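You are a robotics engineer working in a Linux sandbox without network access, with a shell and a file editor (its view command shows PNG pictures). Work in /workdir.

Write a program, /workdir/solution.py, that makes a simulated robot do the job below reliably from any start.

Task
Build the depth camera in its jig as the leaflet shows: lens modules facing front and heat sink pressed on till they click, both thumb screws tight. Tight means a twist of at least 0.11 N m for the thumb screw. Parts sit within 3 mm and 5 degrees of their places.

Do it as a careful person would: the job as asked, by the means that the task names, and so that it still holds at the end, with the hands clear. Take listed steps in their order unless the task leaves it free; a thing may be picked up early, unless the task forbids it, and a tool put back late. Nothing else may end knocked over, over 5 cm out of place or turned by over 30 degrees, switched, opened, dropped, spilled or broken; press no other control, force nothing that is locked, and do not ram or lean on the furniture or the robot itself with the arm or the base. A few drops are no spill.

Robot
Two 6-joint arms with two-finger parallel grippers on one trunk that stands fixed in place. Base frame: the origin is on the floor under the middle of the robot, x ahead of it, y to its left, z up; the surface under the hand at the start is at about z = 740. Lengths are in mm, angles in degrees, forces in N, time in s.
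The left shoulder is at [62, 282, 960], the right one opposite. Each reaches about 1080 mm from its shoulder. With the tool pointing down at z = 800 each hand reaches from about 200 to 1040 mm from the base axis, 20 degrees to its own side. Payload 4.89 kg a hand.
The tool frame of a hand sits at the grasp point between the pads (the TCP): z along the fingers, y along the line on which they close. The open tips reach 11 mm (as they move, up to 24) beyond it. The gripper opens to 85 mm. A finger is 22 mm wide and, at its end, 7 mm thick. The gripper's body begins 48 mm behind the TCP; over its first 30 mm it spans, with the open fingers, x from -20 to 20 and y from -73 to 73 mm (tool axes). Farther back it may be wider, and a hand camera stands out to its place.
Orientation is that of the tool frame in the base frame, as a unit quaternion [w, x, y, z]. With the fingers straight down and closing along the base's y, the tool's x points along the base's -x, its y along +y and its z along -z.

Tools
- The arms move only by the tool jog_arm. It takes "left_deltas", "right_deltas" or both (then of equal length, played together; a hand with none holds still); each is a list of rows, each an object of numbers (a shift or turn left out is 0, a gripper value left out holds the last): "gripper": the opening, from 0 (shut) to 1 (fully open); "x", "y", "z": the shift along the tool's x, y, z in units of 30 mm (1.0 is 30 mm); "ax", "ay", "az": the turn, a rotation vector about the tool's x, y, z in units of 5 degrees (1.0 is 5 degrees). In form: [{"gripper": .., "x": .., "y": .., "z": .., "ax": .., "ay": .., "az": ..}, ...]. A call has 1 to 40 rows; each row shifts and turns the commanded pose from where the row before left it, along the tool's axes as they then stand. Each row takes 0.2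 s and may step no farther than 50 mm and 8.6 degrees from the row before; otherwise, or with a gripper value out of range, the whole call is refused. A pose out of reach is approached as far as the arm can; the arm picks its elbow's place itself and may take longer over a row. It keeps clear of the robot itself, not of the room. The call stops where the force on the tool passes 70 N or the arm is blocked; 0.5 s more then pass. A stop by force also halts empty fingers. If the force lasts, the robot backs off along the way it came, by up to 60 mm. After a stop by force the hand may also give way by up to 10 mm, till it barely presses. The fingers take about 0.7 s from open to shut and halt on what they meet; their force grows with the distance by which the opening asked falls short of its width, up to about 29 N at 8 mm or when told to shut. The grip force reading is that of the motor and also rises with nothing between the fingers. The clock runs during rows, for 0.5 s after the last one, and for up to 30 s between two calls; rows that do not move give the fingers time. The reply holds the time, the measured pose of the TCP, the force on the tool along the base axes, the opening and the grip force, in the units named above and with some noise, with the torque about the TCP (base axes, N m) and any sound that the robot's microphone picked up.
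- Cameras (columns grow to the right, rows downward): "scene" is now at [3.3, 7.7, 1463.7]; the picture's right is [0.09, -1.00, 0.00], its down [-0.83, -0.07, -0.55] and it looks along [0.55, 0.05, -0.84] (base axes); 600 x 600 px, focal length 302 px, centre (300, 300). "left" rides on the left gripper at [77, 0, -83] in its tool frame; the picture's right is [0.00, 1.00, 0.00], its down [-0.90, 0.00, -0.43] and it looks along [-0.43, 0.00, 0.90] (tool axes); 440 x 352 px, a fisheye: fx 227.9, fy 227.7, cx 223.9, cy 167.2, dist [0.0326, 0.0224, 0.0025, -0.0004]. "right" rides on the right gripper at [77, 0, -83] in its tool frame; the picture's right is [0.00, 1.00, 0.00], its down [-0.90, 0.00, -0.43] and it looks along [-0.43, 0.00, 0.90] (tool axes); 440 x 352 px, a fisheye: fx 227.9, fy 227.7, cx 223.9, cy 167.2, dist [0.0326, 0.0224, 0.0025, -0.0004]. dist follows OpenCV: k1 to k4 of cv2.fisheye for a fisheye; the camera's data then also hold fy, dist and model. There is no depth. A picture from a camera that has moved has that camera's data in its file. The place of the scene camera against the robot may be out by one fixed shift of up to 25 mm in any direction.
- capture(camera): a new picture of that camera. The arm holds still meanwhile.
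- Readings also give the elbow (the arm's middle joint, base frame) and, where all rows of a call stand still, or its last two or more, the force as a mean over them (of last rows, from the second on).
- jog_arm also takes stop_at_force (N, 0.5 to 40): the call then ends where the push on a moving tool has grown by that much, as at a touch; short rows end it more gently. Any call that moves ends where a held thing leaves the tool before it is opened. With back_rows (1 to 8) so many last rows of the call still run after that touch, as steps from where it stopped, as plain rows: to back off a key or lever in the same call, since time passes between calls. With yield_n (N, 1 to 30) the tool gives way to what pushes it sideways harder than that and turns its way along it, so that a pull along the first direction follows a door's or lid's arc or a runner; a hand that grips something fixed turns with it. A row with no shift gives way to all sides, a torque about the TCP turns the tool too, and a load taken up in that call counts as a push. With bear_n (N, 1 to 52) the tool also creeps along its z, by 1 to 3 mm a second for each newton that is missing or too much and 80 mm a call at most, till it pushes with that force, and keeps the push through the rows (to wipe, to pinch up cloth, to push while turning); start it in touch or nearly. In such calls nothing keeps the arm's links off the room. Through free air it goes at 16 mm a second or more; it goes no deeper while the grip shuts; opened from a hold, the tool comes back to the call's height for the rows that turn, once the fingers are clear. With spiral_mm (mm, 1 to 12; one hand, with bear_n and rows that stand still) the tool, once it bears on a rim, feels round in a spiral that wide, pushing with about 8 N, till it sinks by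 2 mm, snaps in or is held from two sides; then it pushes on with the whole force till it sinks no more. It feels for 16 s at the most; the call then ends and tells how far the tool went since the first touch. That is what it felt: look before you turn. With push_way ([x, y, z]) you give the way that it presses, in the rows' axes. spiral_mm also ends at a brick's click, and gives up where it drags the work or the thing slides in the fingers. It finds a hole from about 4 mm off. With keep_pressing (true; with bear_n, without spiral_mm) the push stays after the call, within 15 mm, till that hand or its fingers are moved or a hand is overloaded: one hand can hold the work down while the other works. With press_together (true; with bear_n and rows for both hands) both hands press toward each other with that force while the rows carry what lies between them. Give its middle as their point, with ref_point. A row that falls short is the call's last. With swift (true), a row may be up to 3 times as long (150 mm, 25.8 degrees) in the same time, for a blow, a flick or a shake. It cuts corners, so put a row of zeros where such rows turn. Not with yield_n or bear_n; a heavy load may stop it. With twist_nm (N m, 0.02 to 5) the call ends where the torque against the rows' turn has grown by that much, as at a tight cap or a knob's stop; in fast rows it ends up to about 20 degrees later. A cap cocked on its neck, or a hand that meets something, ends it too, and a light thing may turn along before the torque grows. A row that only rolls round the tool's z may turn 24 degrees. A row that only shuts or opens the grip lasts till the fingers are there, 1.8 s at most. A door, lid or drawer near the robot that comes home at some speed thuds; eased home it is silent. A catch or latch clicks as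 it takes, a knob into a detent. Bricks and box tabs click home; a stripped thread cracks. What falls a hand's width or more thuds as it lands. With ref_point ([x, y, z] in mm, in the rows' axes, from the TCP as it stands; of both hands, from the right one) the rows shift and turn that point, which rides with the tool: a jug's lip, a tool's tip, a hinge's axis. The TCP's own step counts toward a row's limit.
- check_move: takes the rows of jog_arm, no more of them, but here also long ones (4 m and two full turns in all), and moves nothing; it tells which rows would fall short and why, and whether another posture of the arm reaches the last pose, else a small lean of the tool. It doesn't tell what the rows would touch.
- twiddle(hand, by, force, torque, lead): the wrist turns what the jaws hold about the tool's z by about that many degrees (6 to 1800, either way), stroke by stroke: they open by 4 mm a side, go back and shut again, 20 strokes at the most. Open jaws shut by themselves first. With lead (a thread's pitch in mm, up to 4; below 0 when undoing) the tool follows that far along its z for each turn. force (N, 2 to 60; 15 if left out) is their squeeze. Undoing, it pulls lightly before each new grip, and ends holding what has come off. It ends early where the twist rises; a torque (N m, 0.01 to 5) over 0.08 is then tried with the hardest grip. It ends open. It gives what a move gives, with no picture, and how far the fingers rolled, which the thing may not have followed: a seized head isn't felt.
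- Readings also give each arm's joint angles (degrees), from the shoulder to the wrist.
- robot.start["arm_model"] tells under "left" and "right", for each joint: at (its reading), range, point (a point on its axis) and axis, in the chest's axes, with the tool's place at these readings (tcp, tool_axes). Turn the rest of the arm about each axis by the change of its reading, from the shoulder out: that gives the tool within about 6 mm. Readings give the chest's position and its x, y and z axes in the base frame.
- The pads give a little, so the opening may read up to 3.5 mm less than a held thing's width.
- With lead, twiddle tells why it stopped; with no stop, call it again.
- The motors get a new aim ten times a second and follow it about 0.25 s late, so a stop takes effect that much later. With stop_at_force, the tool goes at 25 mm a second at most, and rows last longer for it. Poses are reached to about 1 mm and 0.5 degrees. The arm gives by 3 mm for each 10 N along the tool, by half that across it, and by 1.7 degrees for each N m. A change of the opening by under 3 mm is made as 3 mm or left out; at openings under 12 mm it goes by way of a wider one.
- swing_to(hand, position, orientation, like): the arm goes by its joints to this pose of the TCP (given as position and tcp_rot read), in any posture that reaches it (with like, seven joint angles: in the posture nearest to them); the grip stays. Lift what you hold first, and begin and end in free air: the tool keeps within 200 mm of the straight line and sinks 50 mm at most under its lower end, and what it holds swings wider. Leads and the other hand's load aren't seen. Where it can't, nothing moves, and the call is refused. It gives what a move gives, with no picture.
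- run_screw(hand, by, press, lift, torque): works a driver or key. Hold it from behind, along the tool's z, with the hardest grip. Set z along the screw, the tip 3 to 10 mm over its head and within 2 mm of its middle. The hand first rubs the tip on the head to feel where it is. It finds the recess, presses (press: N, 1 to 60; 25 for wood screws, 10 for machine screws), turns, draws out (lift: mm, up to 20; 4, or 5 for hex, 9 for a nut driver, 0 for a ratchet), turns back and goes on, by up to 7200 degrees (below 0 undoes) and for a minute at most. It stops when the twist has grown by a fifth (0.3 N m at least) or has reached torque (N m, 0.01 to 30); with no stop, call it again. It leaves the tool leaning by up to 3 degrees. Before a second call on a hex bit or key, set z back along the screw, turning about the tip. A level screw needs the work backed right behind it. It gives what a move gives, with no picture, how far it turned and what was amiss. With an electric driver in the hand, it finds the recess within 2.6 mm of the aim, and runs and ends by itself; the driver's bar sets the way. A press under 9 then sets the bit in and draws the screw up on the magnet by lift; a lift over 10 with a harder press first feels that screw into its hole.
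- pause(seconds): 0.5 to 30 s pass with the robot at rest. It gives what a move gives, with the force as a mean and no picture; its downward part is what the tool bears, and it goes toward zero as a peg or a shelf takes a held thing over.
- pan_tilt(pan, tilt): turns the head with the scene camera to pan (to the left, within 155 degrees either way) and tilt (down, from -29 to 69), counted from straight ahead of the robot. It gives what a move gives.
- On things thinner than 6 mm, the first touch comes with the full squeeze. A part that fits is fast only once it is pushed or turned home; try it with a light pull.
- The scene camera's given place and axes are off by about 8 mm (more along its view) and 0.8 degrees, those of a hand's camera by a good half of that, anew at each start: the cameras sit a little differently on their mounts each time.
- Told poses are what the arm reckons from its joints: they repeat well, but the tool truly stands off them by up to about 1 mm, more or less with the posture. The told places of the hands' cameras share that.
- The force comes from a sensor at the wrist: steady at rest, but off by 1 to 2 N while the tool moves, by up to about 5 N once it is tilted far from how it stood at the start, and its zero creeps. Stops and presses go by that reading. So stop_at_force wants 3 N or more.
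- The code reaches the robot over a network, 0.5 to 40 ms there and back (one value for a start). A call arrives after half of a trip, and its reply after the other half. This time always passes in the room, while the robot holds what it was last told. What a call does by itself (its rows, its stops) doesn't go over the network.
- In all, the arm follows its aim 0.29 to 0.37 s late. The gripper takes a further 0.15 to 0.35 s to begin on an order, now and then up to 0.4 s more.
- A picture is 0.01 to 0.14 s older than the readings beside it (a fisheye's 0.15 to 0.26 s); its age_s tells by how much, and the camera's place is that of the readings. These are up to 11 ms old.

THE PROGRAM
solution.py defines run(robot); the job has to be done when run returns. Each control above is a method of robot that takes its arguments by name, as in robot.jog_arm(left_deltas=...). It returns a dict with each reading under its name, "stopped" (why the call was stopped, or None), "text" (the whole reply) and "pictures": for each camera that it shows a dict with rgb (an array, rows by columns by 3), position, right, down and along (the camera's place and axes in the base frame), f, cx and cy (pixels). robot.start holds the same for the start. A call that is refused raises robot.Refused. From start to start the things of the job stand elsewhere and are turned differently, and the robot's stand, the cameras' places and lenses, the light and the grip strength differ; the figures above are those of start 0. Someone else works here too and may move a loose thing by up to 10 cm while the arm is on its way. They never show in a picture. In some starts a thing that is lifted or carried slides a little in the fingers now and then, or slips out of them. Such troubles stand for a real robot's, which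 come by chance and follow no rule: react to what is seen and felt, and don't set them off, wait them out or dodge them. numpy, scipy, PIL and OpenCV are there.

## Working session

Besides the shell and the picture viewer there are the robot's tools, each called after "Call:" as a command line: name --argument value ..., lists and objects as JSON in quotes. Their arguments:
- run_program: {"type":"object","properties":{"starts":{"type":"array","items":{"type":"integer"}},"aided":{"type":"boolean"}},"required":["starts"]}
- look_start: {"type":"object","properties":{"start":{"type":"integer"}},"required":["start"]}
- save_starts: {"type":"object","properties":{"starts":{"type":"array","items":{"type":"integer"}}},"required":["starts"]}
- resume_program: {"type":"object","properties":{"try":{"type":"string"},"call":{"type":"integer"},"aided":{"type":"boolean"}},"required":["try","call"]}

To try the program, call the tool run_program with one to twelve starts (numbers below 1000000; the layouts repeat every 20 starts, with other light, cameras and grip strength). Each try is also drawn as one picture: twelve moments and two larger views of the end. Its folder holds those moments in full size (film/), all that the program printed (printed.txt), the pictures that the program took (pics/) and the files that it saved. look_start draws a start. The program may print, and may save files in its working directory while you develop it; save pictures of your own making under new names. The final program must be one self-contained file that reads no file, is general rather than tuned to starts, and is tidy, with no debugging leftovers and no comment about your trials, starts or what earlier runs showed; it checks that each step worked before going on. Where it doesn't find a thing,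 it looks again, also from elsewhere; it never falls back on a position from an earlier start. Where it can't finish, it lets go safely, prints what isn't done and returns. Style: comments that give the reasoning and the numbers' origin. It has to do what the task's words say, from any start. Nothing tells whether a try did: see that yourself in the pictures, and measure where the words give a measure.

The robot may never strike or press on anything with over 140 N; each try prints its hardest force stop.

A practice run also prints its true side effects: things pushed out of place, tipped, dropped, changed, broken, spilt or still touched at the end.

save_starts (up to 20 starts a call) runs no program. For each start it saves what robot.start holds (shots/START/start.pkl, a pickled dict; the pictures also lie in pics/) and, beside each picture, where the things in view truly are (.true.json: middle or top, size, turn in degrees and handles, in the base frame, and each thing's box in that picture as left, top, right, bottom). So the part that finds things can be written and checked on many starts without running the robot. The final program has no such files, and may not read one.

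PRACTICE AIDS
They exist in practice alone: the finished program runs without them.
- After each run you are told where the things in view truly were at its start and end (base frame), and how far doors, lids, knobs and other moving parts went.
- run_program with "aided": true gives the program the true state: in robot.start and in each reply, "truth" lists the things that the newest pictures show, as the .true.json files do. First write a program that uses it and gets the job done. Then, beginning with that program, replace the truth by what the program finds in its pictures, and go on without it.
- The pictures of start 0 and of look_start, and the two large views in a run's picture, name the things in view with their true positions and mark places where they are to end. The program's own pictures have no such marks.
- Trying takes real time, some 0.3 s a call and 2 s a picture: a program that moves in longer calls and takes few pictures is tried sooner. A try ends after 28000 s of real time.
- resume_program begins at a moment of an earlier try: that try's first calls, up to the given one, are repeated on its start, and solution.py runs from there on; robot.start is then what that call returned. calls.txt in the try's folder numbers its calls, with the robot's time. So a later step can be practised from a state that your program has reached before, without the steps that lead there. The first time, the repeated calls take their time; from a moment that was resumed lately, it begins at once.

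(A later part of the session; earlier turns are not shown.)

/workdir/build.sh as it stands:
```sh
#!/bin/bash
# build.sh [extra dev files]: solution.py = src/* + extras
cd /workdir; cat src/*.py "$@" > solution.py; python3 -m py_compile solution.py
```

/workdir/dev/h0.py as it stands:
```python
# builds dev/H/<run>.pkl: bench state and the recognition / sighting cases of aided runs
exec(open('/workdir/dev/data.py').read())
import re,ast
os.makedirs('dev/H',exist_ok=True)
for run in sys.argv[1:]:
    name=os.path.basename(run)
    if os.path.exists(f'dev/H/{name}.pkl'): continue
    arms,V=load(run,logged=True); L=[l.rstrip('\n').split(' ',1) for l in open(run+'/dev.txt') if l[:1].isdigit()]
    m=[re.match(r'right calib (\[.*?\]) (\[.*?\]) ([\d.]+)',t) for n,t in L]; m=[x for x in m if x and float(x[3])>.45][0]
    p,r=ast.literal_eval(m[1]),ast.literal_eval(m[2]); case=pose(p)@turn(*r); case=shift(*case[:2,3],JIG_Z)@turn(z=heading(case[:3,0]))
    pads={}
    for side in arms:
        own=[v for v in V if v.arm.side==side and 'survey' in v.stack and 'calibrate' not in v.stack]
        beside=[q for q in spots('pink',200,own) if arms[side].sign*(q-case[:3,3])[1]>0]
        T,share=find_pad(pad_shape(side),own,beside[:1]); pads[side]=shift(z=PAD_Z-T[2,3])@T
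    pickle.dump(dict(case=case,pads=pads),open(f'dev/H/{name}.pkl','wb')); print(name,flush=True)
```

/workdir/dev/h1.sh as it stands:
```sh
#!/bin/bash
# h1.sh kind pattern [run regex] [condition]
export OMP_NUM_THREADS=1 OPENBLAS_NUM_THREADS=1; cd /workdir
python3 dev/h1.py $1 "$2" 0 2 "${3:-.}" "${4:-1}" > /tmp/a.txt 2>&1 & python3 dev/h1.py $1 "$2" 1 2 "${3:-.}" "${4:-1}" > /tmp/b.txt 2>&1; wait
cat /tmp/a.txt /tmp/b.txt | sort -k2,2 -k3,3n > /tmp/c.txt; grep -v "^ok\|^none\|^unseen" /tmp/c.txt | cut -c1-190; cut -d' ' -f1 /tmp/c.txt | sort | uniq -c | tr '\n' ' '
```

```bash
cd /workdir; cat dev/h1.py; cat dev/h2.py; grep -n "cover\|screw" runs/020_start63/printed.txt | head -20; ls runs | tail -3
```

```text
# h1.py <kind rec|see> <part regex> <shard> <nshards> [run regex] [call]: recognition / sighting regression on the aided runs
exec(open('/workdir/dev/data.py').read())
import re,ast
TRUE={Board:'circuit board',Lens:'lens module',Sink:'heat sink',Plate:'face plate',Cover:'camera cover',Screw:'thumb screw'}
class Rb: start=pickle.load(open('/workdir/shots/0/start.pkl','rb'))
_p=print
def state(run,L,call):
    H=pickle.load(open(f'dev/H/{run}.pkl','rb')); b=Bench(Rb); b.case.pose=H['case']
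    for k in b.pads: b.pads[k].pose=H['pads'][k]
    P={p.name:p for p in b.parts}
    for p in b.parts: p.fell=False
    for n,t in L:
        if n>=call: break
        m=re.match(r'The (.*) is fitted',t)
        if m: p=P[m[1]]; p.pose=p.home; p.seated=True
        m=re.match(r'The (.*?): .*(DROP|left the tool|slipped)',t)
        if m:
            p=P[m[1]]; p.fell=n; was=p.pose if p.pose is not None else p.home; p.pose=was; p.fall(was)
        m=re.match(r'make_out (.*?) \[.*-> (\[.*?\]) (\[.*?\]) tilt \d+ sure ([\d.]+)',t)
        if m and float(m[4])>=P[m[1]].sure: P[m[1]].pose=pose(ast.literal_eval(m[2]))@turn(*ast.literal_eval(m[3]))
    return b,P
def truth(views,part):
    tr={tuple(t['centre']):t for v in views for t in v.truth if t['name']==TRUE[type(part)]}
    return list(tr.values())
def cases(kind,pat,runs):
    for run in runs:
        L=[(int(l.split(' ',1)[0]),l.rstrip('\n').split(' ',1)[1]) for l in open(f'runs/{run}/dev.txt') if re.match(r'\d+ ',l)]; V=None
        for n,t in L:
            m=re.match(r'make_out (.*?) \[(.*?)\]' if kind=='rec' else r'sightings (.*?) \[()',t)
            if not m or not re.search(pat,m[1]): continue
            if kind=='rec' and [x for k,x in L if k==n and x.startswith('make_out')][0]!=t: continue
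            if V is None: V=load('runs/'+run,logged=True)[1]
            if kind=='rec': views=[v for v in V if v.call<=n][-3:]
            elif n<45 and not any(k<n and x.startswith('make_out') for k,x in L): views=[v for v in V if 'survey' in v.stack and 'calibrate' not in v.stack]
            else:
                views=[]
                for v in [v for v in V if v.call<=n][::-1]:
                    if 'leads' not in v.stack or any(v.call<=k<n and x.startswith('sightings') for k,x in L): break
                    views.insert(0,v)
            b,P=state(run,L,n); yield run,n,b,P[m[1]],views,(np.array([float(x) for x in m[2].split()]) if kind=='rec' else None),V,L
if __name__=='__main__' and sys.argv[0].endswith('h1.py'):
  kind,pat,k,N=sys.argv[1],sys.argv[2],int(sys.argv[3]),int(sys.argv[4])
  runs=[r[:-4] for r in sorted(os.listdir('dev/H')) if re.search(sys.argv[5] if len(sys.argv)>5 else '.',r)][k::N]
  for run,n,b,part,views,point,V,L in cases(kind,pat,runs):
    if len(sys.argv)>6 and not eval(sys.argv[6]): continue
    t0=time.time(); print=lambda *a:None
    if kind=='rec':
        tr=[t for t in truth(views,part) if np.linalg.norm((t['centre']-point)[:2])<part.shape.radius+12]
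        part.pose=None if part.fell else part.pose
        b.make_out(part,point,views,-1); T=LASTT; sure=LASTS; c=apply(T,part.shape.centre); tilt=angle(T[:3,2],UP)
        if tr:
            t=min(tr,key=lambda t:np.linalg.norm(t['centre']-c)); d=c-t['centre']; dt=tilt-t['tilt']
            if isinstance(part,Plate): dt=min(dt,180-tilt-t['tilt'],key=abs)
            good=np.linalg.norm(d)<(4.5 if isinstance(part,(Screw,Lens,Cover)) else 3) and abs(dt)<(12 if isinstance(part,Screw) else 7)
            res=('ok' if sure>=part.sure else 'LOW') if good else ('WRONG' if sure>=part.sure else 'MISS')
            _p(res,run,n,part.name,'F' if part.fell else '-','true',np.round(t['centre']).astype(int).tolist(),'tilt %.0f/%.0f'%(tilt,t['tilt']),'d',d.round(1).tolist(),'sure %.2f paint %.2f %.0fs'%(sure,LASTP,time.time()-t0),flush=True)
        else: _p('FALSE' if sure>=part.sure-.1 else 'none',run,n,part.name,np.round(point).tolist(),'sure %.2f paint %.2f %.0fs'%(sure,LASTP,time.time()-t0),flush=True)
    else:
        tr=truth(views,part); part.pose=None; near=None
        if len(views)==2 and part.fell and not any(part.fell<k<n and x.startswith('sightings') for k,x in L):
            C=calls('runs/'+run); near=np.array(C[part.fell-2][part.side+'_position']) if part.side+'_position' in C[part.fell-2] else None
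        elif n<45:
            for o in b.parts:
                if isinstance(part,Sink) and o is not part: o.pose=next(iter(b.sightings(o,views)),None) if isinstance(o,Board) else None
        S=b.sightings(part,views,near); c=[apply(T,part.shape.centre) for T in S]
        tr=[t for t in tr if not any(o.seated and np.linalg.norm(o.middle-t['centre'])<6 for o in b.parts if type(o) is type(part))]
        d=[min([np.linalg.norm(x-t['centre']) for t in tr],default=999) for x in c]
        rank=next((i for i,x in enumerate(d) if x<max(13,part.shape.radius*.4)),None)
        _p('unseen' if not tr else 'ok' if rank==0 else 'LATE' if rank is not None and rank<3 else 'MISS',run,n,part.name,'F' if part.fell else '-',len(views),'near' if near is not None else '',[np.round(t['centre']).astype(int).tolist() for t in tr],'cx %.0f'%b.case.pose[0,3],[(round(m,2),round(x)) for m,x in zip(LASTM,d)],'%.0fs'%(time.time()-t0),flush=True)
# h2.py run part call: overlay of the recognition
sys_argv=__import__('sys').argv; A=sys_argv[1:]; sys_argv[0]='x'
exec(open('/workdir/dev/h1.py').read())
for run,n,b,part,views,point,V,L in cases('rec',A[1],[A[0]]):
    if n!=int(A[2]): continue
    part.pose=None; b.make_out(part,point,views,-1); S=b.screens(part,point)
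    for m,s,T in sorted(LAST,key=lambda r:-r[0])[:5]: print('%.2f %.2f'%(m,s),fmt(T),'buried %.2f'%buried_share(part.shape,T,S),[round(float(agreement(part.shape,T,[v],S)),2) for v in views])
    cv2.imwrite('v/a.png',tile([overlay(v,part.shape,LASTT,pad=25,others=S,size=400) for v in views],3))
4:The cover: DROP row 6.
5:The cover: the right arm stopped: stopped in row 8 (right hand): the force on the tool passed its limit at 74 N (the readings are from after the stop); the commanded pose is now the measured one.
6:The left thumb screw: DROP row 15.
7:The left thumb screw: the right arm stopped: stopped in row 10 (right hand): the force on the tool passed its limit at 105 N (the readings are from after the stop); the commanded pose is now the measured one.
8:The left thumb screw: the right arm stopped: stopped in row 10 (right hand): the force on the tool passed its limit at 105 N (the readings are from after the stop); the commanded pose is now the measured one.
9:The left thumb screw: the right arm stopped: stopped in row 3 (right hand): the force on the tool passed its limit at 82 N (the readings are from after the stop); the commanded pose is now the measured one.
10:The left thumb screw: the right arm stopped: stopped in row 3 (right hand): the force on the tool passed its limit at 73 N (the readings are from after the stop); the commanded pose is now the measured one.
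11:The left thumb screw: the right arm stopped: stopped in row 3 (right hand): the force on the tool changed by as much as was asked; the commanded pose now lies on the row's line, as far along as the tool got.
12:The left thumb screw: the right arm stopped: stopped in row 3 (right hand): the force on the tool changed by as much as was asked; the commanded pose now lies on the row's line, as far along as the tool got.
13:The left thumb screw: the right arm stopped: stopped in row 3 (right hand): the force on the tool changed by as much as was asked; the commanded pose now lies on the row's line, as far along as the tool got.
14:The left thumb screw: the right arm stopped: stopped in row 3 (right hand): the force on the tool changed by as much as was asked; the commanded pose now lies on the row's line, as far along as the tool got.
15:! FAILED the left thumb screw could not be fitted
16:The right thumb screw: DROP row 1.
020_start61
020_start62
020_start63
```

```bash
cd /workdir; grep -n "cover is fitted\|make_out left thumb\|sightings left thumb" runs/020_start63/dev.txt | cut -c1-200 | head -8; python3 dev/h2.py 020_start63 "left thumb" 468
```

```text
9:28 sightings left thumb screw [(1.25, [541.0, -341.0, 756.0]), (1.23, [492.0, -362.0, 761.0]), (-0.1, [732.0, -50.0, 750.0]), (-0.21, [482.0, -78.0, 760.0])]
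127:334 make_out left thumb screw [ 541. -341.  756.] -> [541.2, -340.19, 753.4] [-0.0, 0.01, 0.0] tilt 0 sure 0.52
173:418 The cover is fitted.
177:427 make_out left thumb screw [ 541. -340.  756.] -> [541.17, -340.1, 753.4] [-0.0, -0.0, -0.0] tilt 0 sure 0.63
193:441 sightings left thumb screw [(0.47, [772.0, -26.0, 754.0]), (0.38, [772.0, -26.0, 754.0]), (0.23, [607.0, 39.0, 748.0]), (-0.08, [493.0, 39.0, 756.0])]
197:450 make_out left thumb screw [772. -26. 754.] -> [778.83, -16.34, 747.91] [8.78, 66.33, -13.33] tilt 67 sure 0.00
203:459 sightings left thumb screw [(0.57, [777.0, -11.0, 758.0]), (0.49, [770.0, -26.0, 755.0]), (0.6, [607.0, 41.0, 754.0]), (0.09, [495.0, 39.0, 755.0]), (-0.04, [611.0, -81.0, 757.0])]
207:468 make_out left thumb screw [607.  41. 754.] -> [606.61, 29.26, 756.5] [-67.85, 70.19, 67.84] tilt 90 sure 0.00
make_out left thumb screw [607.  41. 754.] -> [606.47, 29.23, 756.7] [-67.56, 70.36, 67.57] tilt 90 sure 0.00
0.67 0.61 [606.47, 29.23, 756.7] [-67.56, 70.36, 67.57] buried 0.45 [0.4, 0.56, 0.0]
0.66 0.61 [606.58, 29.29, 756.39] [-68.01, 70.1, 68.0] buried 0.45 [0.39, 0.56, 0.0]
0.65 0.58 [607.45, 29.35, 754.93] [-68.09, 70.04, 68.09] buried 0.44 [0.37, 0.53, 0.0]
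0.61 0.55 [606.63, 29.28, 756.88] [-68.13, 69.63, 68.51] buried 0.42 [0.38, 0.58, 0.0]
0.60 0.55 [606.77, 29.28, 756.6] [-67.88, 69.97, 68.08] buried 0.45 [0.36, 0.61, 0.0]
```

```bash
cd /workdir; (dev/h1.sh see "." "016_|020_" "n<45 or part.fell" > /tmp/see.txt 2>&1 &) ; ./build.sh dev/dbg.py dev/drop.py && echo built
```

```text
built
```

Call:
run_program --starts '[64,65,66,67,68,69,70,71,72,73,74,75]' --aided true

```text
start 64: the simulator could not run this start; take another

start 65: the program ran to its end; ended at 2607 s after 942 calls; force stops 0; side effects: none; picture: runs/021_start65/film.png
truly, at the start (base frame, mm): circuit board middle [414.0, 105.0, 753.0], turned -153.0 degrees; face plate middle [395.0, -147.0, 761.0], turned -89.0 degrees; camera cover middle [535.0, -94.0, 754.0], turned 170.0 degrees; lens module middle [393.0, 252.0, 749.0], turned 1.0 degrees; lens module middle [453.0, 437.0, 754.0], turned -108.0 degrees; lens module middle [428.0, 393.0, 754.0], turned -4.0 degrees; heat sink middle [551.0, 405.0, 754.0], turned -108.0 degrees; thumb screw middle [492.0, -208.0, 756.0], turned -165.0 degrees; thumb screw middle [532.0, -250.0, 763.0], turned 91.0 degrees; parts pad middle [470.0, -176.0, 750.0], turned -89.0 degrees; parts pad middle [492.0, 356.0, 746.0], turned -108.0 degrees; camera leaflet middle [789.0, 163.0, 873.0], turned -97.0 degrees; treat box lid flap middle [510.0, -339.0, 741.0], turned to 0.0 degrees (shut 90.0, open 0.0); camera case middle [545.0, 80.0, 768.0], turned -90.0 degrees; black plug middle [480.0, 559.0, 746.0], turned -90.0 degrees; treat box lid middle [510.0, -440.0, 741.0], turned to 0.0 degrees (shut 90.0, open 0.0)
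truly, at the end (base frame, mm): circuit board middle [538.0, 79.0, 766.0], turned -89.0 degrees; face plate middle [489.0, 80.0, 770.0], turned 90.0 degrees; camera cover middle [545.0, 80.0, 793.0], turned -90.0 degrees; lens module middle [507.0, 108.0, 770.0], turned -89.0 degrees; lens module middle [508.0, 78.0, 770.0], turned -90.0 degrees; lens module middle [509.0, 48.0, 770.0], turned -89.0 degrees; heat sink middle [565.0, 80.0, 770.0], turned -89.0 degrees; thumb screw middle [593.0, 40.0, 792.0], turned -47.0 degrees; thumb screw middle [593.0, 120.0, 792.0], turned 156.0 degrees; treat box left lid wing middle [399.0, -437.0, 741.0], turned to 0.0 degrees (shut 90.0, open 0.0); treat box left back ear middle [390.0, -546.0, 741.0], turned to 0.0 degrees (shut 90.0, open 0.0); black plug middle [480.0, 559.0, 746.0], turned -90.0 degrees; treat box lid middle [510.0, -440.0, 741.0], turned to 0.0 degrees (shut 90.0, open 0.0); treat box back wall middle [510.0, -546.0, 741.0], turned to -0.0 degrees (shut 90.0, open 0.0); black lead middle [387.0, 605.0, 743.0]; parts pad middle [492.0, 356.0, 746.0], turned -108.0 degrees
truly, parts that move: treat box lid flap turns from 90 (shut) to 0 (open) degrees: 0 at the start, 0 to 0 on the way, 0 at the end; treat box lid turns from 90 (shut) to 0 (open) degrees: 0 at the start, 0 to 0 on the way, 0 at the end; treat box right lid wing turns from 90 (shut) to 0 (open) degrees: 0 at the start, 0 to 0 on the way, 0 at the end; treat box left lid wing turns from 90 (shut) to 0 (open) degrees: 0 at the start, 0 to 0 on the way, 0 at the end; treat box left back ear turns from 90 (shut) to 0 (open) degrees: 0 at the start, 0 to 0 on the way, 0 at the end; treat box back wall turns from 90 (shut) to 0 (open) degrees: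 -0 at the start, -0 to -0 on the way, -0 at the end; treat box left side turns from 90 (shut) to 0 (open) degrees: 0 at the start, 0 to 0 on the way, 0 at the end
The yellow lens module: DROP row 7.
The yellow lens module: the left arm stopped: stopped in row 11 (left hand): the held thing left the tool; the commanded pose is now the measured one.
The blue lens module: DROP row 10.
The heat sink: DROP row 7.
The heat sink: the fingers shut to 30.8 mm, not to 36.
The heat sink: the left arm stopped: stopped in row 4 (left hand): the held thing left the tool; the commanded pose is now the measured one.
The face plate: DROP row 8.
The face plate: the right arm stopped: stopped in row 9 (right hand): the held thing left the tool; the commanded pose is now the measured one.
The cover: DROP row 2.
The left thumb screw: DROP row 12.

start 66: the program ran to its end; ended at 2599 s after 882 calls; force stops 0; side effects: none; picture: runs/021_start66/film.png
truly, at the start (base frame, mm): circuit board middle [459.0, 175.0, 753.0], turned -63.0 degrees; face plate middle [451.0, -81.0, 761.0], turned -95.0 degrees; camera cover middle [606.0, -52.0, 754.0], turned -19.0 degrees; lens module middle [510.0, 325.0, 754.0], turned -95.0 degrees; lens module middle [521.0, 455.0, 754.0], turned -95.0 degrees; lens module middle [515.0, 390.0, 754.0], turned -95.0 degrees; heat sink middle [623.0, 446.0, 754.0], turned -95.0 degrees; thumb screw middle [517.0, -192.0, 763.0], turned 85.0 degrees; thumb screw middle [576.0, -197.0, 763.0], turned 85.0 degrees; parts pad middle [523.0, -117.0, 750.0], turned -95.0 degrees; parts pad middle [578.0, 385.0, 746.0], turned -95.0 degrees; black plug middle [530.0, 609.0, 746.0], turned -90.0 degrees; camera case middle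 [595.0, 130.0, 768.0], turned -90.0 degrees; treat box lid flap middle [560.0, -289.0, 741.0], turned to 0.0 degrees (shut 90.0, open 0.0); camera leaflet middle [824.0, 98.0, 873.0], turned -93.0 degrees; black plug middle [530.0, 701.0, 746.0], turned -90.0 degrees
truly, at the end (base frame, mm): circuit board middle [587.0, 131.0, 766.0], turned -90.0 degrees; face plate middle [538.0, 131.0, 770.0], turned -90.0 degrees; camera cover middle [595.0, 131.0, 793.0], turned -90.0 degrees; lens module middle [557.0, 161.0, 770.0], turned -90.0 degrees; lens module middle [557.0, 131.0, 770.0], turned -90.0 degrees; lens module middle [558.0, 101.0, 770.0], turned -90.0 degrees; heat sink middle [614.0, 131.0, 770.0], turned -89.0 degrees; thumb screw middle [643.0, 171.0, 792.0], turned -141.0 degrees; thumb screw middle [617.0, 70.0, 759.0], turned 90.0 degrees; treat box left back ear middle [440.0, -496.0, 741.0], turned to 0.0 degrees (shut 90.0, open 0.0); treat box left lid wing middle [449.0, -387.0, 741.0], turned to 0.0 degrees (shut 90.0, open 0.0); treat box left side middle [439.0, -607.0, 741.0], turned to 0.0 degrees (shut 90.0, open 0.0); treat box back wall middle [560.0, -496.0, 741.0], turned to -0.0 degrees (shut 90.0, open 0.0); black plug middle [530.0, 609.0, 746.0], turned -90.0 degrees; treat box lid middle [560.0, -390.0, 741.0], turned to 0.0 degrees (shut 90.0, open 0.0); black lead middle [437.0, 655.0, 743.0]
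truly, parts that move: treat box lid flap turns from 90 (shut) to 0 (open) degrees: 0 at the start, 0 to 0 on the way, 0 at the end; treat box lid turns from 90 (shut) to 0 (open) degrees: 0 at the start, 0 to 0 on the way, 0 at the end; treat box right lid wing turns from 90 (shut) to 0 (open) degrees: 0 at the start, 0 to 0 on the way, 0 at the end; treat box left back ear turns from 90 (shut) to 0 (open) degrees: 0 at the start, 0 to 0 on the way, 0 at the end; treat box left lid wing turns from 90 (shut) to 0 (open) degrees: 0 at the start, 0 to 0 on the way, 0 at the end; treat box left side turns from 90 (shut) to 0 (open) degrees: 0 at the start, 0 to 0 on the way, 0 at the end; treat box back wall turns from 90 (shut) to 0 (open) degrees: -0 at the start, -0 to -0 on the way, -0 at the end
The red lens module: DROP row 3.
The heat sink: DROP row 4.
The face plate: DROP row 8.
The left thumb screw: DROP row 10.
! FAILED the right thumb screw could not be fitted

start 67: the program ran to its end; ended at 1582 s after 546 calls; force stops 0; side effects: none; picture: runs/021_start67/film.png
truly, at the start (base frame, mm): circuit board middle [521.0, 80.0, 748.0], turned -52.0 degrees; face plate middle [621.0, -153.0, 761.0], turned -93.0 degrees; camera cover middle [724.0, -159.0, 755.0], turned -93.0 degrees; lens module middle [616.0, 242.0, 754.0], turned -52.0 degrees; lens module middle [535.0, 344.0, 754.0], turned -52.0 degrees; lens module middle [576.0, 293.0, 754.0], turned -52.0 degrees; heat sink middle [616.0, 408.0, 754.0], turned -52.0 degrees; thumb screw middle [711.0, -256.0, 756.0], turned 10.0 degrees; thumb screw middle [750.0, -266.0, 763.0], turned 87.0 degrees; parts pad middle [625.0, 332.0, 746.0], turned -52.0 degrees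; parts pad middle [694.0, -187.0, 750.0], turned -93.0 degrees; treat box lid flap middle [660.0, -339.0, 741.0], turned to 0.0 degrees (shut 90.0, open 0.0); camera case middle [695.0, 80.0, 768.0], turned -90.0 degrees; black plug middle [630.0, 559.0, 746.0], turned -90.0 degrees; black lead middle [537.0, 605.0, 743.0]; treat box left lid wing middle [549.0, -437.0, 741.0], turned to 0.0 degrees (shut 90.0, open 0.0)
truly, at the end (base frame, mm): circuit board middle [687.0, 79.0, 766.0], turned -90.0 degrees; face plate middle [638.0, 79.0, 770.0], turned -90.0 degrees; camera cover middle [694.0, 80.0, 793.0], turned -90.0 degrees; lens module middle [657.0, 109.0, 770.0], turned -90.0 degrees; lens module middle [657.0, 79.0, 770.0], turned -90.0 degrees; lens module middle [658.0, 49.0, 770.0], turned -90.0 degrees; heat sink middle [714.0, 80.0, 770.0], turned -89.0 degrees; thumb screw middle [743.0, 120.0, 792.0], turned 138.0 degrees; thumb screw middle [743.0, 40.0, 792.0], turned 151.0 degrees; treat box left lid wing middle [549.0, -437.0, 741.0], turned to 0.0 degrees (shut 90.0, open 0.0); treat box left back ear middle [540.0, -546.0, 741.0], turned to 0.0 degrees (shut 90.0, open 0.0); black lead middle [537.0, 605.0, 743.0]; treat box left side middle [539.0, -657.0, 741.0], turned to 0.0 degrees (shut 90.0, open 0.0); black plug middle [630.0, 559.0, 746.0], turned -90.0 degrees; treat box lid middle [660.0, -440.0, 741.0], turned to 0.0 degrees (shut 90.0, open 0.0); treat box back wall middle [660.0, -546.0, 741.0], turned to -0.0 degrees (shut 90.0, open 0.0)
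truly, parts that move: treat box lid flap turns from 90 (shut) to 0 (open) degrees: 0 at the start, 0 to 0 on the way, 0 at the end; treat box left lid wing turns from 90 (shut) to 0 (open) degrees: 0 at the start, 0 to 0 on the way, 0 at the end; treat box lid turns from 90 (shut) to 0 (open) degrees: 0 at the start, 0 to 0 on the way, 0 at the end; treat box right lid wing turns from 90 (shut) to 0 (open) degrees: 0 at the start, 0 to 0 on the way, 0 at the end; treat box left back ear turns from 90 (shut) to 0 (open) degrees: 0 at the start, 0 to 0 on the way, 0 at the end; treat box left side turns from 90 (shut) to 0 (open) degrees: 0 at the start, 0 to 0 on the way, 0 at the end; treat box back wall turns from 90 (shut) to 0 (open) degrees: -0 at the start, -0 to -0 on the way, -0 at the end; treat box right back ear turns from 90 (shut) to 0 (open) degrees: 0 at the start, 0 to 0 on the way, 0 at the end
The circuit board: DROP row 1.
The red lens module: DROP row 2.
The red lens module: the left arm stopped: stopped in row 5 (left hand): the force on the tool changed by as much as was asked; the commanded pose now lies on the row's line, as far along as the tool got.
The blue lens module: DROP row 1.
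The heat sink: DROP row 5.
The face plate: DROP row 9.
The right thumb screw: the right arm stopped: stopped in row 9 (right hand): the held thing left the tool; the commanded pose is now the measured one.

start 68: the program ran to its end; ended at 1364 s after 466 calls; force stops 0; side effects: none; picture: runs/021_start68/film.png
truly, at the start (base frame, mm): circuit board middle [720.0, 305.0, 755.0], turned -26.0 degrees; face plate middle [489.0, -107.0, 761.0], turned -78.0 degrees; camera cover middle [639.0, -58.0, 755.0], turned 166.0 degrees; lens module middle [564.0, 217.0, 752.0], turned -2.0 degrees; lens module middle [556.0, 485.0, 754.0], turned -92.0 degrees; lens module middle [555.0, 420.0, 754.0], turned -92.0 degrees; heat sink middle [659.0, 482.0, 754.0], turned -92.0 degrees; thumb screw middle [583.0, -195.0, 763.0], turned 102.0 degrees; thumb screw middle [642.0, -183.0, 763.0], turned 102.0 degrees; parts pad middle [617.0, 418.0, 746.0], turned -92.0 degrees; black plug middle [579.0, 609.0, 746.0], turned -90.0 degrees; black lead middle [487.0, 655.0, 743.0]; parts pad middle [568.0, -122.0, 750.0], turned -78.0 degrees; camera case middle [645.0, 130.0, 768.0], turned -90.0 degrees; black plug middle [579.0, 701.0, 746.0], turned -90.0 degrees; green plug middle [579.0, 740.0, 746.0], turned -90.0 degrees
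truly, at the end (base frame, mm): circuit board middle [638.0, 131.0, 766.0], turned -90.0 degrees; face plate middle [589.0, 130.0, 770.0], turned -90.0 degrees; camera cover middle [645.0, 130.0, 793.0], turned -90.0 degrees; lens module middle [608.0, 161.0, 770.0], turned -90.0 degrees; lens module middle [608.0, 131.0, 770.0], turned -90.0 degrees; lens module middle [608.0, 101.0, 770.0], turned -89.0 degrees; heat sink middle [665.0, 131.0, 770.0], turned -90.0 degrees; thumb screw middle [693.0, 91.0, 792.0], turned 149.0 degrees; thumb screw middle [692.0, 171.0, 792.0], turned -42.0 degrees; treat box left back ear middle [490.0, -496.0, 741.0], turned to 0.0 degrees (shut 90.0, open 0.0); treat box left lid wing middle [500.0, -387.0, 741.0], turned to 0.0 degrees (shut 90.0, open 0.0); treat box left side middle [490.0, -607.0, 741.0], turned to 0.0 degrees (shut 90.0, open 0.0); black lead middle [487.0, 655.0, 743.0]; treat box back wall middle [610.0, -496.0, 741.0], turned to -0.0 degrees (shut 90.0, open 0.0); black plug middle [579.0, 609.0, 746.0], turned -90.0 degrees; parts pad middle [617.0, 418.0, 746.0], turned -92.0 degrees
truly, parts that move: treat box lid flap turns from 90 (shut) to 0 (open) degrees: 0 at the start, 0 to 0 on the way, 0 at the end; treat box lid turns from 90 (shut) to 0 (open) degrees: 0 at the start, 0 to 0 on the way, 0 at the end; treat box right lid wing turns from 90 (shut) to 0 (open) degrees: 0 at the start, 0 to 0 on the way, 0 at the end; treat box left lid wing turns from 90 (shut) to 0 (open) degrees: 0 at the start, 0 to 0 on the way, 0 at the end; treat box left back ear turns from 90 (shut) to 0 (open) degrees: 0 at the start, 0 to 0 on the way, 0 at the end; treat box left side turns from 90 (shut) to 0 (open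) degrees: 0 at the start, 0 to 0 on the way, 0 at the end; treat box back wall turns from 90 (shut) to 0 (open) degrees: -0 at the start, -0 to -0 on the way, -0 at the end
The red lens module: DROP row 6.
The left thumb screw: DROP row 8.
The right thumb screw: DROP row 3.

start 69: the program ran to its end; ended at 1601 s after 575 calls; force stops 0; side effects: none; picture: runs/021_start69/film.png
truly, at the start (base frame, mm): circuit board middle [708.0, 425.0, 751.0], turned 89.0 degrees; face plate middle [555.0, -186.0, 761.0], turned -94.0 degrees; camera cover middle [701.0, -187.0, 755.0], turned 153.0 degrees; lens module middle [607.0, 129.0, 749.0], turned 175.0 degrees; lens module middle [597.0, 339.0, 754.0], turned -87.0 degrees; lens module middle [600.0, 274.0, 754.0], turned -87.0 degrees; heat sink middle [699.0, 344.0, 754.0], turned -87.0 degrees; thumb screw middle [640.0, -275.0, 754.0], turned -33.0 degrees; thumb screw middle [683.0, -299.0, 763.0], turned 86.0 degrees; parts pad middle [663.0, 277.0, 746.0], turned -87.0 degrees; black plug middle [680.0, 509.0, 746.0], turned -90.0 degrees; parts pad middle [628.0, -221.0, 750.0], turned -94.0 degrees; black lead middle [587.0, 555.0, 743.0]; black plug middle [680.0, 601.0, 746.0], turned -90.0 degrees; camera case middle [745.0, 30.0, 768.0], turned -90.0 degrees; green plug middle [680.0, 640.0, 746.0], turned -90.0 degrees
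truly, at the end (base frame, mm): circuit board middle [737.0, 30.0, 766.0], turned -90.0 degrees; face plate middle [688.0, 29.0, 770.0], turned -90.0 degrees; camera cover middle [745.0, 30.0, 793.0], turned -90.0 degrees; lens module middle [707.0, 60.0, 770.0], turned -90.0 degrees; lens module middle [707.0, 30.0, 770.0], turned -90.0 degrees; lens module middle [707.0, 0.0, 770.0], turned -90.0 degrees; heat sink middle [764.0, 30.0, 770.0], turned 89.0 degrees; thumb screw middle [793.0, 70.0, 792.0], turned -57.0 degrees; thumb screw middle [793.0, -10.0, 792.0], turned -153.0 degrees; treat box left lid wing middle [599.0, -487.0, 741.0], turned to 0.0 degrees (shut 90.0, open 0.0); black lead middle [587.0, 555.0, 743.0]; treat box left back ear middle [590.0, -596.0, 741.0], turned to 0.0 degrees (shut 90.0, open 0.0); black plug middle [680.0, 509.0, 746.0], turned -90.0 degrees; treat box left side middle [589.0, -707.0, 741.0], turned to 0.0 degrees (shut 90.0, open 0.0); black plug middle [680.0, 601.0, 746.0], turned -90.0 degrees; treat box lid middle [710.0, -490.0, 741.0], turned to 0.0 degrees (shut 90.0, open 0.0)
truly, parts that move: treat box lid flap turns from 90 (shut) to 0 (open) degrees: 0 at the start, 0 to 0 on the way, 0 at the end; treat box lid turns from 90 (shut) to 0 (open) degrees: 0 at the start, 0 to 0 on the way, 0 at the end; treat box right lid wing turns from 90 (shut) to 0 (open) degrees: 0 at the start, 0 to 0 on the way, 0 at the end; treat box left lid wing turns from 90 (shut) to 0 (open) degrees: 0 at the start, 0 to 0 on the way, 0 at the end; treat box left back ear turns from 90 (shut) to 0 (open) degrees: 0 at the start, 0 to 0 on the way, 0 at the end; treat box left side turns from 90 (shut) to 0 (open) degrees: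 0 at the start, 0 to 0 on the way, 0 at the end; treat box back wall turns from 90 (shut) to 0 (open) degrees: -0 at the start, -0 to -0 on the way, -0 at the end; treat box right back ear turns from 90 (shut) to 0 (open) degrees: 0 at the start, 0 to 0 on the way, 0 at the end
The circuit board: DROP row 9.
The red lens module: DROP row 6.
The blue lens module: DROP row 2.
The heat sink: DROP row 2.
The face plate: DROP row 9.
The left thumb screw: DROP row 12.
The left thumb screw: the right arm stopped: stopped in row 12 (right hand): the force on the tool changed by as much as was asked; the commanded pose now lies on the row's line, as far along as the tool got.

start 70: the simulator could not run this start; take another

start 71: the program ran to its end; ended at 1616 s after 525 calls; force stops 0; side effects: none; picture: runs/021_start71/film.png
truly, at the start (base frame, mm): circuit board middle [762.0, 361.0, 751.0], turned 170.0 degrees; face plate middle [529.0, -174.0, 761.0], turned -98.0 degrees; camera cover middle [688.0, -126.0, 754.0], turned 83.0 degrees; lens module middle [563.0, 148.0, 749.0], turned -94.0 degrees; lens module middle [571.0, 383.0, 754.0], turned -96.0 degrees; lens module middle [564.0, 318.0, 754.0], turned -96.0 degrees; heat sink middle [673.0, 373.0, 754.0], turned -96.0 degrees; thumb screw middle [588.0, -288.0, 763.0], turned 82.0 degrees; thumb screw middle [630.0, -289.0, 756.0], turned -155.0 degrees; parts pad middle [599.0, -214.0, 750.0], turned -98.0 degrees; parts pad middle [627.0, 312.0, 746.0], turned -96.0 degrees; camera case middle [645.0, 30.0, 768.0], turned -90.0 degrees; black plug middle [580.0, 509.0, 746.0], turned -90.0 degrees; camera leaflet middle [903.0, -6.0, 873.0], turned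 -91.0 degrees; treat box lid flap middle [610.0, -389.0, 741.0], turned to 0.0 degrees (shut 90.0, open 0.0); black lead middle [487.0, 555.0, 743.0]
truly, at the end (base frame, mm): circuit board middle [637.0, 30.0, 766.0], turned -90.0 degrees; face plate middle [588.0, 29.0, 770.0], turned -90.0 degrees; camera cover middle [644.0, 30.0, 793.0], turned -90.0 degrees; lens module middle [607.0, 60.0, 770.0], turned -90.0 degrees; lens module middle [607.0, 30.0, 770.0], turned -90.0 degrees; lens module middle [607.0, 0.0, 770.0], turned -90.0 degrees; heat sink middle [664.0, 30.0, 770.0], turned -90.0 degrees; thumb screw middle [693.0, -10.0, 792.0], turned -158.0 degrees; thumb screw middle [693.0, 70.0, 792.0], turned 15.0 degrees; treat box left lid wing middle [499.0, -487.0, 741.0], turned to 0.0 degrees (shut 90.0, open 0.0); black lead middle [487.0, 555.0, 743.0]; treat box left back ear middle [490.0, -596.0, 741.0], turned to 0.0 degrees (shut 90.0, open 0.0); black plug middle [580.0, 509.0, 746.0], turned -90.0 degrees; treat box lid middle [610.0, -490.0, 741.0], turned to 0.0 degrees (shut 90.0, open 0.0); black plug middle [580.0, 601.0, 746.0], turned -90.0 degrees; treat box lid flap middle [610.0, -389.0, 741.0], turned to 0.0 degrees (shut 90.0, open 0.0)
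truly, parts that move: treat box lid flap turns from 90 (shut) to 0 (open) degrees: 0 at the start, 0 to 0 on the way, 0 at the end; treat box lid turns from 90 (shut) to 0 (open) degrees: 0 at the start, 0 to 0 on the way, 0 at the end; treat box right lid wing turns from 90 (shut) to 0 (open) degrees: 0 at the start, 0 to 0 on the way, 0 at the end; treat box left lid wing turns from 90 (shut) to 0 (open) degrees: 0 at the start, 0 to 0 on the way, 0 at the end; treat box left back ear turns from 90 (shut) to 0 (open) degrees: 0 at the start, 0 to 0 on the way, 0 at the end; treat box back wall turns from 90 (shut) to 0 (open) degrees: -0 at the start, -0 to -0 on the way, -0 at the end
The blue lens module: DROP row 12.
The face plate: DROP row 10.
The left thumb screw: DROP row 2.
The right thumb screw: DROP row 13.

start 72: the program ran to its end; ended at 1628 s after 570 calls; force stops 0; side effects: none; picture: runs/021_start72/film.png
truly, at the start (base frame, mm): circuit board middle [773.0, 144.0, 756.0], turned 138.0 degrees; face plate middle [554.0, -213.0, 761.0], turned -86.0 degrees; camera cover middle [688.0, -207.0, 755.0], turned 121.0 degrees; lens module middle [610.0, 169.0, 750.0], turned -22.0 degrees; lens module middle [679.0, 332.0, 754.0], turned -152.0 degrees; lens module middle [648.0, 287.0, 754.0], turned -108.0 degrees; heat sink middle [766.0, 317.0, 754.0], turned -108.0 degrees; thumb screw middle [668.0, -371.0, 749.0], turned -174.0 degrees; thumb screw middle [695.0, -309.0, 763.0], turned 94.0 degrees; parts pad middle [630.0, -238.0, 750.0], turned -86.0 degrees; parts pad middle [708.0, 268.0, 746.0], turned -108.0 degrees; camera case middle [745.0, -20.0, 768.0], turned -90.0 degrees
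truly, at the end (base frame, mm): circuit board middle [737.0, -19.0, 766.0], turned -89.0 degrees; face plate middle [688.0, -19.0, 770.0], turned -90.0 degrees; camera cover middle [744.0, -19.0, 793.0], turned -90.0 degrees; lens module middle [707.0, 10.0, 770.0], turned -88.0 degrees; lens module middle [708.0, -20.0, 770.0], turned -89.0 degrees; lens module middle [708.0, -50.0, 770.0], turned -89.0 degrees; heat sink middle [764.0, -19.0, 770.0], turned -89.0 degrees; thumb screw middle [793.0, 21.0, 792.0], turned 145.0 degrees; thumb screw middle [793.0, -59.0, 792.0], turned 143.0 degrees; black lead middle [587.0, 505.0, 743.0]; treat box left lid wing middle [600.0, -537.0, 741.0], turned to 0.0 degrees (shut 90.0, open 0.0); treat box left back ear middle [590.0, -646.0, 741.0], turned to 0.0 degrees (shut 90.0, open 0.0); black plug middle [680.0, 459.0, 746.0], turned -90.0 degrees; black plug middle [680.0, 551.0, 746.0], turned -90.0 degrees; green plug middle [679.0, 590.0, 746.0], turned -90.0 degrees; treat box lid flap middle [710.0, -439.0, 741.0], turned to 0.0 degrees (shut 90.0, open 0.0)
truly, parts that move: treat box lid flap turns from 90 (shut) to 0 (open) degrees: 0 at the start, 0 to 0 on the way, 0 at the end; treat box lid turns from 90 (shut) to 0 (open) degrees: 0 at the start, 0 to 0 on the way, 0 at the end; treat box right lid wing turns from 90 (shut) to 0 (open) degrees: 0 at the start, 0 to 0 on the way, 0 at the end; treat box left lid wing turns from 90 (shut) to 0 (open) degrees: 0 at the start, 0 to 0 on the way, 0 at the end; treat box left back ear turns from 90 (shut) to 0 (open) degrees: 0 at the start, 0 to 0 on the way, 0 at the end; treat box back wall turns from 90 (shut) to 0 (open) degrees: -0 at the start, -0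 to -0 on the way, -0 at the end
The circuit board: DROP row 14.
The red lens module: DROP row 14.
The yellow lens module: DROP row 1.
The heat sink: DROP row 12.
The face plate: DROP row 5.
The left thumb screw: DROP row 12.
The right thumb screw: DROP row 3.

start 73: the program ran to its end; ended at 1347 s after 450 calls; force stops 0; side effects: none; picture: runs/021_start73/film.png
truly, at the start (base frame, mm): circuit board middle [565.0, -59.0, 748.0], turned -157.0 degrees; face plate middle [585.0, -269.0, 761.0], turned -101.0 degrees; camera cover middle [908.0, -418.0, 750.0], turned -34.0 degrees; lens module middle [553.0, 94.0, 754.0], turned 80.0 degrees; lens module middle [603.0, 258.0, 754.0], turned -103.0 degrees; lens module middle [589.0, 195.0, 754.0], turned -103.0 degrees; heat sink middle [704.0, 235.0, 754.0], turned -103.0 degrees; thumb screw middle [637.0, -386.0, 763.0], turned 79.0 degrees; thumb screw middle [672.0, -392.0, 754.0], turned 78.0 degrees; parts pad middle [650.0, 180.0, 746.0], turned -103.0 degrees; parts pad middle [652.0, -313.0, 750.0], turned -101.0 degrees; treat box lid flap middle [710.0, -489.0, 741.0], turned to 0.0 degrees (shut 90.0, open 0.0); camera case middle [745.0, -70.0, 768.0], turned -90.0 degrees; black plug middle [680.0, 409.0, 746.0], turned -90.0 degrees; black lead middle [587.0, 455.0, 743.0]; treat box left lid wing middle [600.0, -587.0, 741.0], turned to 0.0 degrees (shut 90.0, open 0.0)
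truly, at the end (base frame, mm): circuit board middle [737.0, -70.0, 766.0], turned -89.0 degrees; face plate middle [689.0, -70.0, 770.0], turned -90.0 degrees; camera cover middle [745.0, -70.0, 793.0], turned -90.0 degrees; lens module middle [707.0, -41.0, 770.0], turned -89.0 degrees; lens module middle [708.0, -71.0, 770.0], turned -90.0 degrees; lens module middle [708.0, -101.0, 770.0], turned -90.0 degrees; heat sink middle [764.0, -70.0, 770.0], turned -90.0 degrees; thumb screw middle [793.0, -30.0, 792.0], turned 137.0 degrees; black lead middle [587.0, 455.0, 743.0]; treat box left lid wing middle [600.0, -587.0, 741.0], turned to 0.0 degrees (shut 90.0, open 0.0); black plug middle [680.0, 501.0, 746.0], turned -90.0 degrees; green plug middle [679.0, 540.0, 746.0], turned -90.0 degrees; black plug middle [680.0, 409.0, 746.0], turned -90.0 degrees; treat box left back ear middle [590.0, -696.0, 741.0], turned to 0.0 degrees (shut 90.0, open 0.0); parts pad middle [652.0, -313.0, 750.0], turned -101.0 degrees; treat box lid flap middle [710.0, -489.0, 741.0], turned to 0.0 degrees (shut 90.0, open 0.0)
truly, parts that move: treat box lid flap turns from 90 (shut) to 0 (open) degrees: 0 at the start, 0 to 0 on the way, 0 at the end; treat box left lid wing turns from 90 (shut) to 0 (open) degrees: 0 at the start, 0 to 0 on the way, 0 at the end; treat box lid turns from 90 (shut) to 0 (open) degrees: 0 at the start, 0 to 0 on the way, 0 at the end; treat box right lid wing turns from 90 (shut) to 0 (open) degrees: 0 at the start, 0 to 0 on the way, 0 at the end; treat box left back ear turns from 90 (shut) to 0 (open) degrees: 0 at the start, 0 to 0 on the way, 0 at the end; treat box right back ear turns from 90 (shut) to 0 (open) degrees: 0 at the start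, 0 to 0 on the way, 0 at the end; treat box back wall turns from 90 (shut) to 0 (open) degrees: -0 at the start, -0 to -0 on the way, -0 at the end
The yellow lens module: DROP row 7.
The face plate: DROP row 1.
The left thumb screw: DROP row 5.

start 74: the simulator could not run this start; take another

start 75: the program ran to its end; ended at 2561 s after 1233 calls; force stops 3, the hardest at 93 N; side effects: none; picture: runs/021_start75/film.png
truly, at the start (base frame, mm): circuit board middle [580.0, 34.0, 748.0], turned -55.0 degrees; face plate middle [583.0, -269.0, 761.0], turned -65.0 degrees; camera cover middle [652.0, -199.0, 755.0], turned 110.0 degrees; lens module middle [608.0, 166.0, 754.0], turned -46.0 degrees; lens module middle [616.0, 330.0, 754.0], turned 5.0 degrees; lens module middle [617.0, 252.0, 754.0], turned -91.0 degrees; heat sink middle [706.0, 329.0, 754.0], turned -177.0 degrees; thumb screw middle [696.0, -333.0, 763.0], turned 115.0 degrees; thumb screw middle [765.0, -320.0, 756.0], turned 172.0 degrees; parts pad middle [680.0, 252.0, 746.0], turned -91.0 degrees; parts pad middle [664.0, -265.0, 750.0], turned -65.0 degrees; black plug middle [680.0, 459.0, 746.0], turned -90.0 degrees; camera case middle [745.0, -20.0, 768.0], turned -90.0 degrees; black lead middle [587.0, 505.0, 743.0]; black plug middle [680.0, 551.0, 746.0], turned -90.0 degrees; treat box lid flap middle [710.0, -439.0, 741.0], turned to 0.0 degrees (shut 90.0, open 0.0)
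truly, at the end (base frame, mm): face plate middle [689.0, -21.0, 770.0], turned -90.0 degrees; camera cover middle [745.0, -20.0, 793.0], turned -90.0 degrees; thumb screw middle [793.0, 20.0, 792.0], turned -22.0 degrees; black lead middle [587.0, 505.0, 743.0]; treat box left lid wing middle [599.0, -537.0, 741.0], turned to 0.0 degrees (shut 90.0, open 0.0); treat box left back ear middle [590.0, -646.0, 741.0], turned to 0.0 degrees (shut 90.0, open 0.0); black plug middle [680.0, 459.0, 746.0], turned -90.0 degrees; black plug middle [680.0, 551.0, 746.0], turned -90.0 degrees; green plug middle [680.0, 590.0, 746.0], turned -90.0 degrees; treat box lid flap middle [710.0, -439.0, 741.0], turned to 0.0 degrees (shut 90.0, open 0.0); treat box lid middle [710.0, -540.0, 741.0], turned to 0.0 degrees (shut 90.0, open 0.0); treat box left side middle [589.0, -757.0, 741.0], turned to 0.0 degrees (shut 90.0, open 0.0); parts pad middle [667.0, -263.0, 750.0], turned -65.0 degrees; treat box back wall middle [710.0, -646.0, 741.0], turned to -0.0 degrees (shut 90.0, open 0.0); parts pad middle [680.0, 252.0, 746.0], turned -91.0 degrees
truly, parts that move: treat box lid flap turns from 90 (shut) to 0 (open) degrees: 0 at the start, 0 to 0 on the way, 0 at the end; treat box lid turns from 90 (shut) to 0 (open) degrees: 0 at the start, 0 to 0 on the way, 0 at the end; treat box right lid wing turns from 90 (shut) to 0 (open) degrees: 0 at the start, 0 to 0 on the way, 0 at the end; treat box left lid wing turns from 90 (shut) to 0 (open) degrees: 0 at the start, 0 to 0 on the way, 0 at the end; treat box left back ear turns from 90 (shut) to 0 (open) degrees: 0 at the start, 0 to 0 on the way, 0 at the end; treat box back wall turns from 90 (shut) to 0 (open) degrees: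 -0 at the start, -0 to -0 on the way, -0 at the end; treat box left side turns from 90 (shut) to 0 (open) degrees: 0 at the start, 0 to 0 on the way, 0 at the end; treat box right back ear turns from 90 (shut) to 0 (open) degrees: 0 at the start, 0 to 0 on the way, 0 at the end
The yellow lens module: DROP row 11.
The face plate: DROP row 10.
The left thumb screw: DROP row 13.
The right thumb screw: the fingers shut to 12.7 mm, not to 17.6.
The right thumb screw: the left arm stopped: stopped in row 12 (left hand): the force on the tool changed by as much as was asked; the commanded pose now lies on the row's line, as far along as the tool got.
The right thumb screw: the left arm stopped: stopped in row 3 (left hand): the force on the tool changed by as much as was asked; the commanded pose now lies on the row's line, as far along as the tool got.
The right thumb screw: the left arm stopped: stopped in row 3 (left hand): the force on the tool passed its limit at 76 N (the readings are from after the stop); the commanded pose is now the measured one.
The right thumb screw: the left arm stopped: stopped in row 24 (left hand): the force on the tool passed its limit at 93 N (the readings are from after the stop); the commanded pose is now the measured one.
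The right thumb screw: the left arm stopped: stopped in row 23 (left hand): the force on the tool passed its limit at 70 N (the readings are from after the stop); the commanded pose is now the measured one.
The right thumb screw: the right thumb screw is nowhere to be seen.
! FAILED the right thumb screw could not be fitted
```

```bash
cd /workdir; cat /tmp/see.txt | cut -c1-200; cat dev/sh.sh; for r in 66 73 75; do echo == $r; grep -n "cover is fitted" runs/021_start$r/dev.txt; done; python3 dev/h0.py runs/021_start{65,66,67,68,69,71,72,73,75} 2>&1 | tail -3
```

```text
MISS 016_start43 224 red lens module F 2  [[446, 173, 755], [481, 305, 754], [462, 243, 754]] cx 546 [] 0s
MISS 016_start43 242 red lens module F 2  [[452, 190, 755], [481, 305, 754], [461, 244, 754]] cx 546 [] 0s
MISS 016_start43 264 red lens module F 6  [[452, 190, 755], [481, 305, 754], [461, 244, 754]] cx 546 [] 1s
MISS 016_start45 644 right thumb screw F 6  [[887, -23, 752]] cx 545 [(0.35, 283), (0.14, 407)] 1s
MISS 016_start51 28 face plate - 4  [[529, -174, 761]] cx 645 [] 1s
LATE 020_start54 252 heat sink F 2 near [[643, 64, 769]] cx 645 [(1.07, 112), (0.98, 97), (0.86, 8), (0.81, 81), (0.33, 58), (0.31, 110), (0.19, 240), (0.15, 174), (0.03, 184), (-0.5, 122)] 
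MISS 020_start54 285 heat sink F 2  [[643, 64, 769]] cx 645 [(0.62, 82), (0.46, 78), (0.44, 46), (0.3, 34), (0.29, 98), (0.15, 77), (0.12, 455), (-0.07, 201)] 13s
LATE 020_start54 359 heat sink F 6  [[643, 64, 769]] cx 645 [(0.39, 47), (0.36, 9), (0.15, 106), (-0.11, 443), (-0.21, 157), (-0.26, 62), (-0.29, 91), (-0.47, 264)] 8s
MISS 020_start55 405 heat sink F 2  [[605, 280, 754]] cx 745 [(0.46, 319), (0.44, 332), (0.36, 277), (0.32, 421), (0.28, 369), (-0.15, 388), (-0.43, 210), (-0.44, 171), (-0.64, 308), (-0.77,
MISS 020_start55 488 heat sink F 6  [[605, 280, 754]] cx 745 [(0.27, 275), (0.25, 286), (0.23, 278), (0.08, 343), (0.05, 346), (-0.11, 398), (-0.16, 196), (-0.26, 372), (-0.48, 173), (-0.53,
MISS 020_start57 28 right thumb screw - 4  [[570, -210, 763], [630, -207, 763]] cx 596 [(-0.37, 236), (-0.45, 226)] 2s
LATE 020_start60 279 heat sink F 2 near [[709, 149, 752]] cx 695 [(1.2, 122), (0.86, 2), (0.85, 185), (0.73, 118), (0.73, 194), (0.29, 187), (0.24, 251), (0.14, 66), (-0.78, 133)] 4s
MISS 020_start60 321 heat sink F 2  [[709, 149, 752]] cx 695 [(0.65, 82), (0.58, 104), (0.14, 370), (0.14, 180), (-0.04, 476), (-0.06, 251), (-0.41, 548)] 4s
MISS 020_start60 380 heat sink F 2  [[709, 149, 752]] cx 695 [(0.6, 137), (0.58, 106), (0.57, 121), (0.52, 366), (-0.16, 236), (-0.16, 66), (-0.17, 186)] 4s
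LATE 020_start60 418 heat sink F 2  [[709, 149, 752]] cx 695 [(0.58, 80), (0.57, 103), (0.29, 1), (0.13, 368), (0.01, 119), (0.01, 465), (0.01, 180), (-0.05, 473), (-0.73, 158)] 16s
MISS 020_start61 28 face plate - 4  [[523, -206, 761]] cx 645 [] 0s
MISS 020_start63 28 face plate - 4  [[415, -259, 761]] cx 545 [] 1s
      4 LATE      13 MISS     307 ok       4 unseen 
#!/bin/bash
# sh.sh run first last : dev lines in that call range
awk -v a=$2 -v b=$3 '$1>=a && $1<=b' /workdir/runs/$1/dev.txt | grep -v "feel\|press z\|stops so far" | sed -E 's/; the commanded pose.*//; s/ \(the readings are from after the stop\)//; s/stopped in row/row/' | cut -c1-${4:-200}
== 66
162:497 The cover is fitted.
== 73
119:328 The cover is fitted.
== 75
124:340 The cover is fitted.
021_start72
021_start73
021_start75
```

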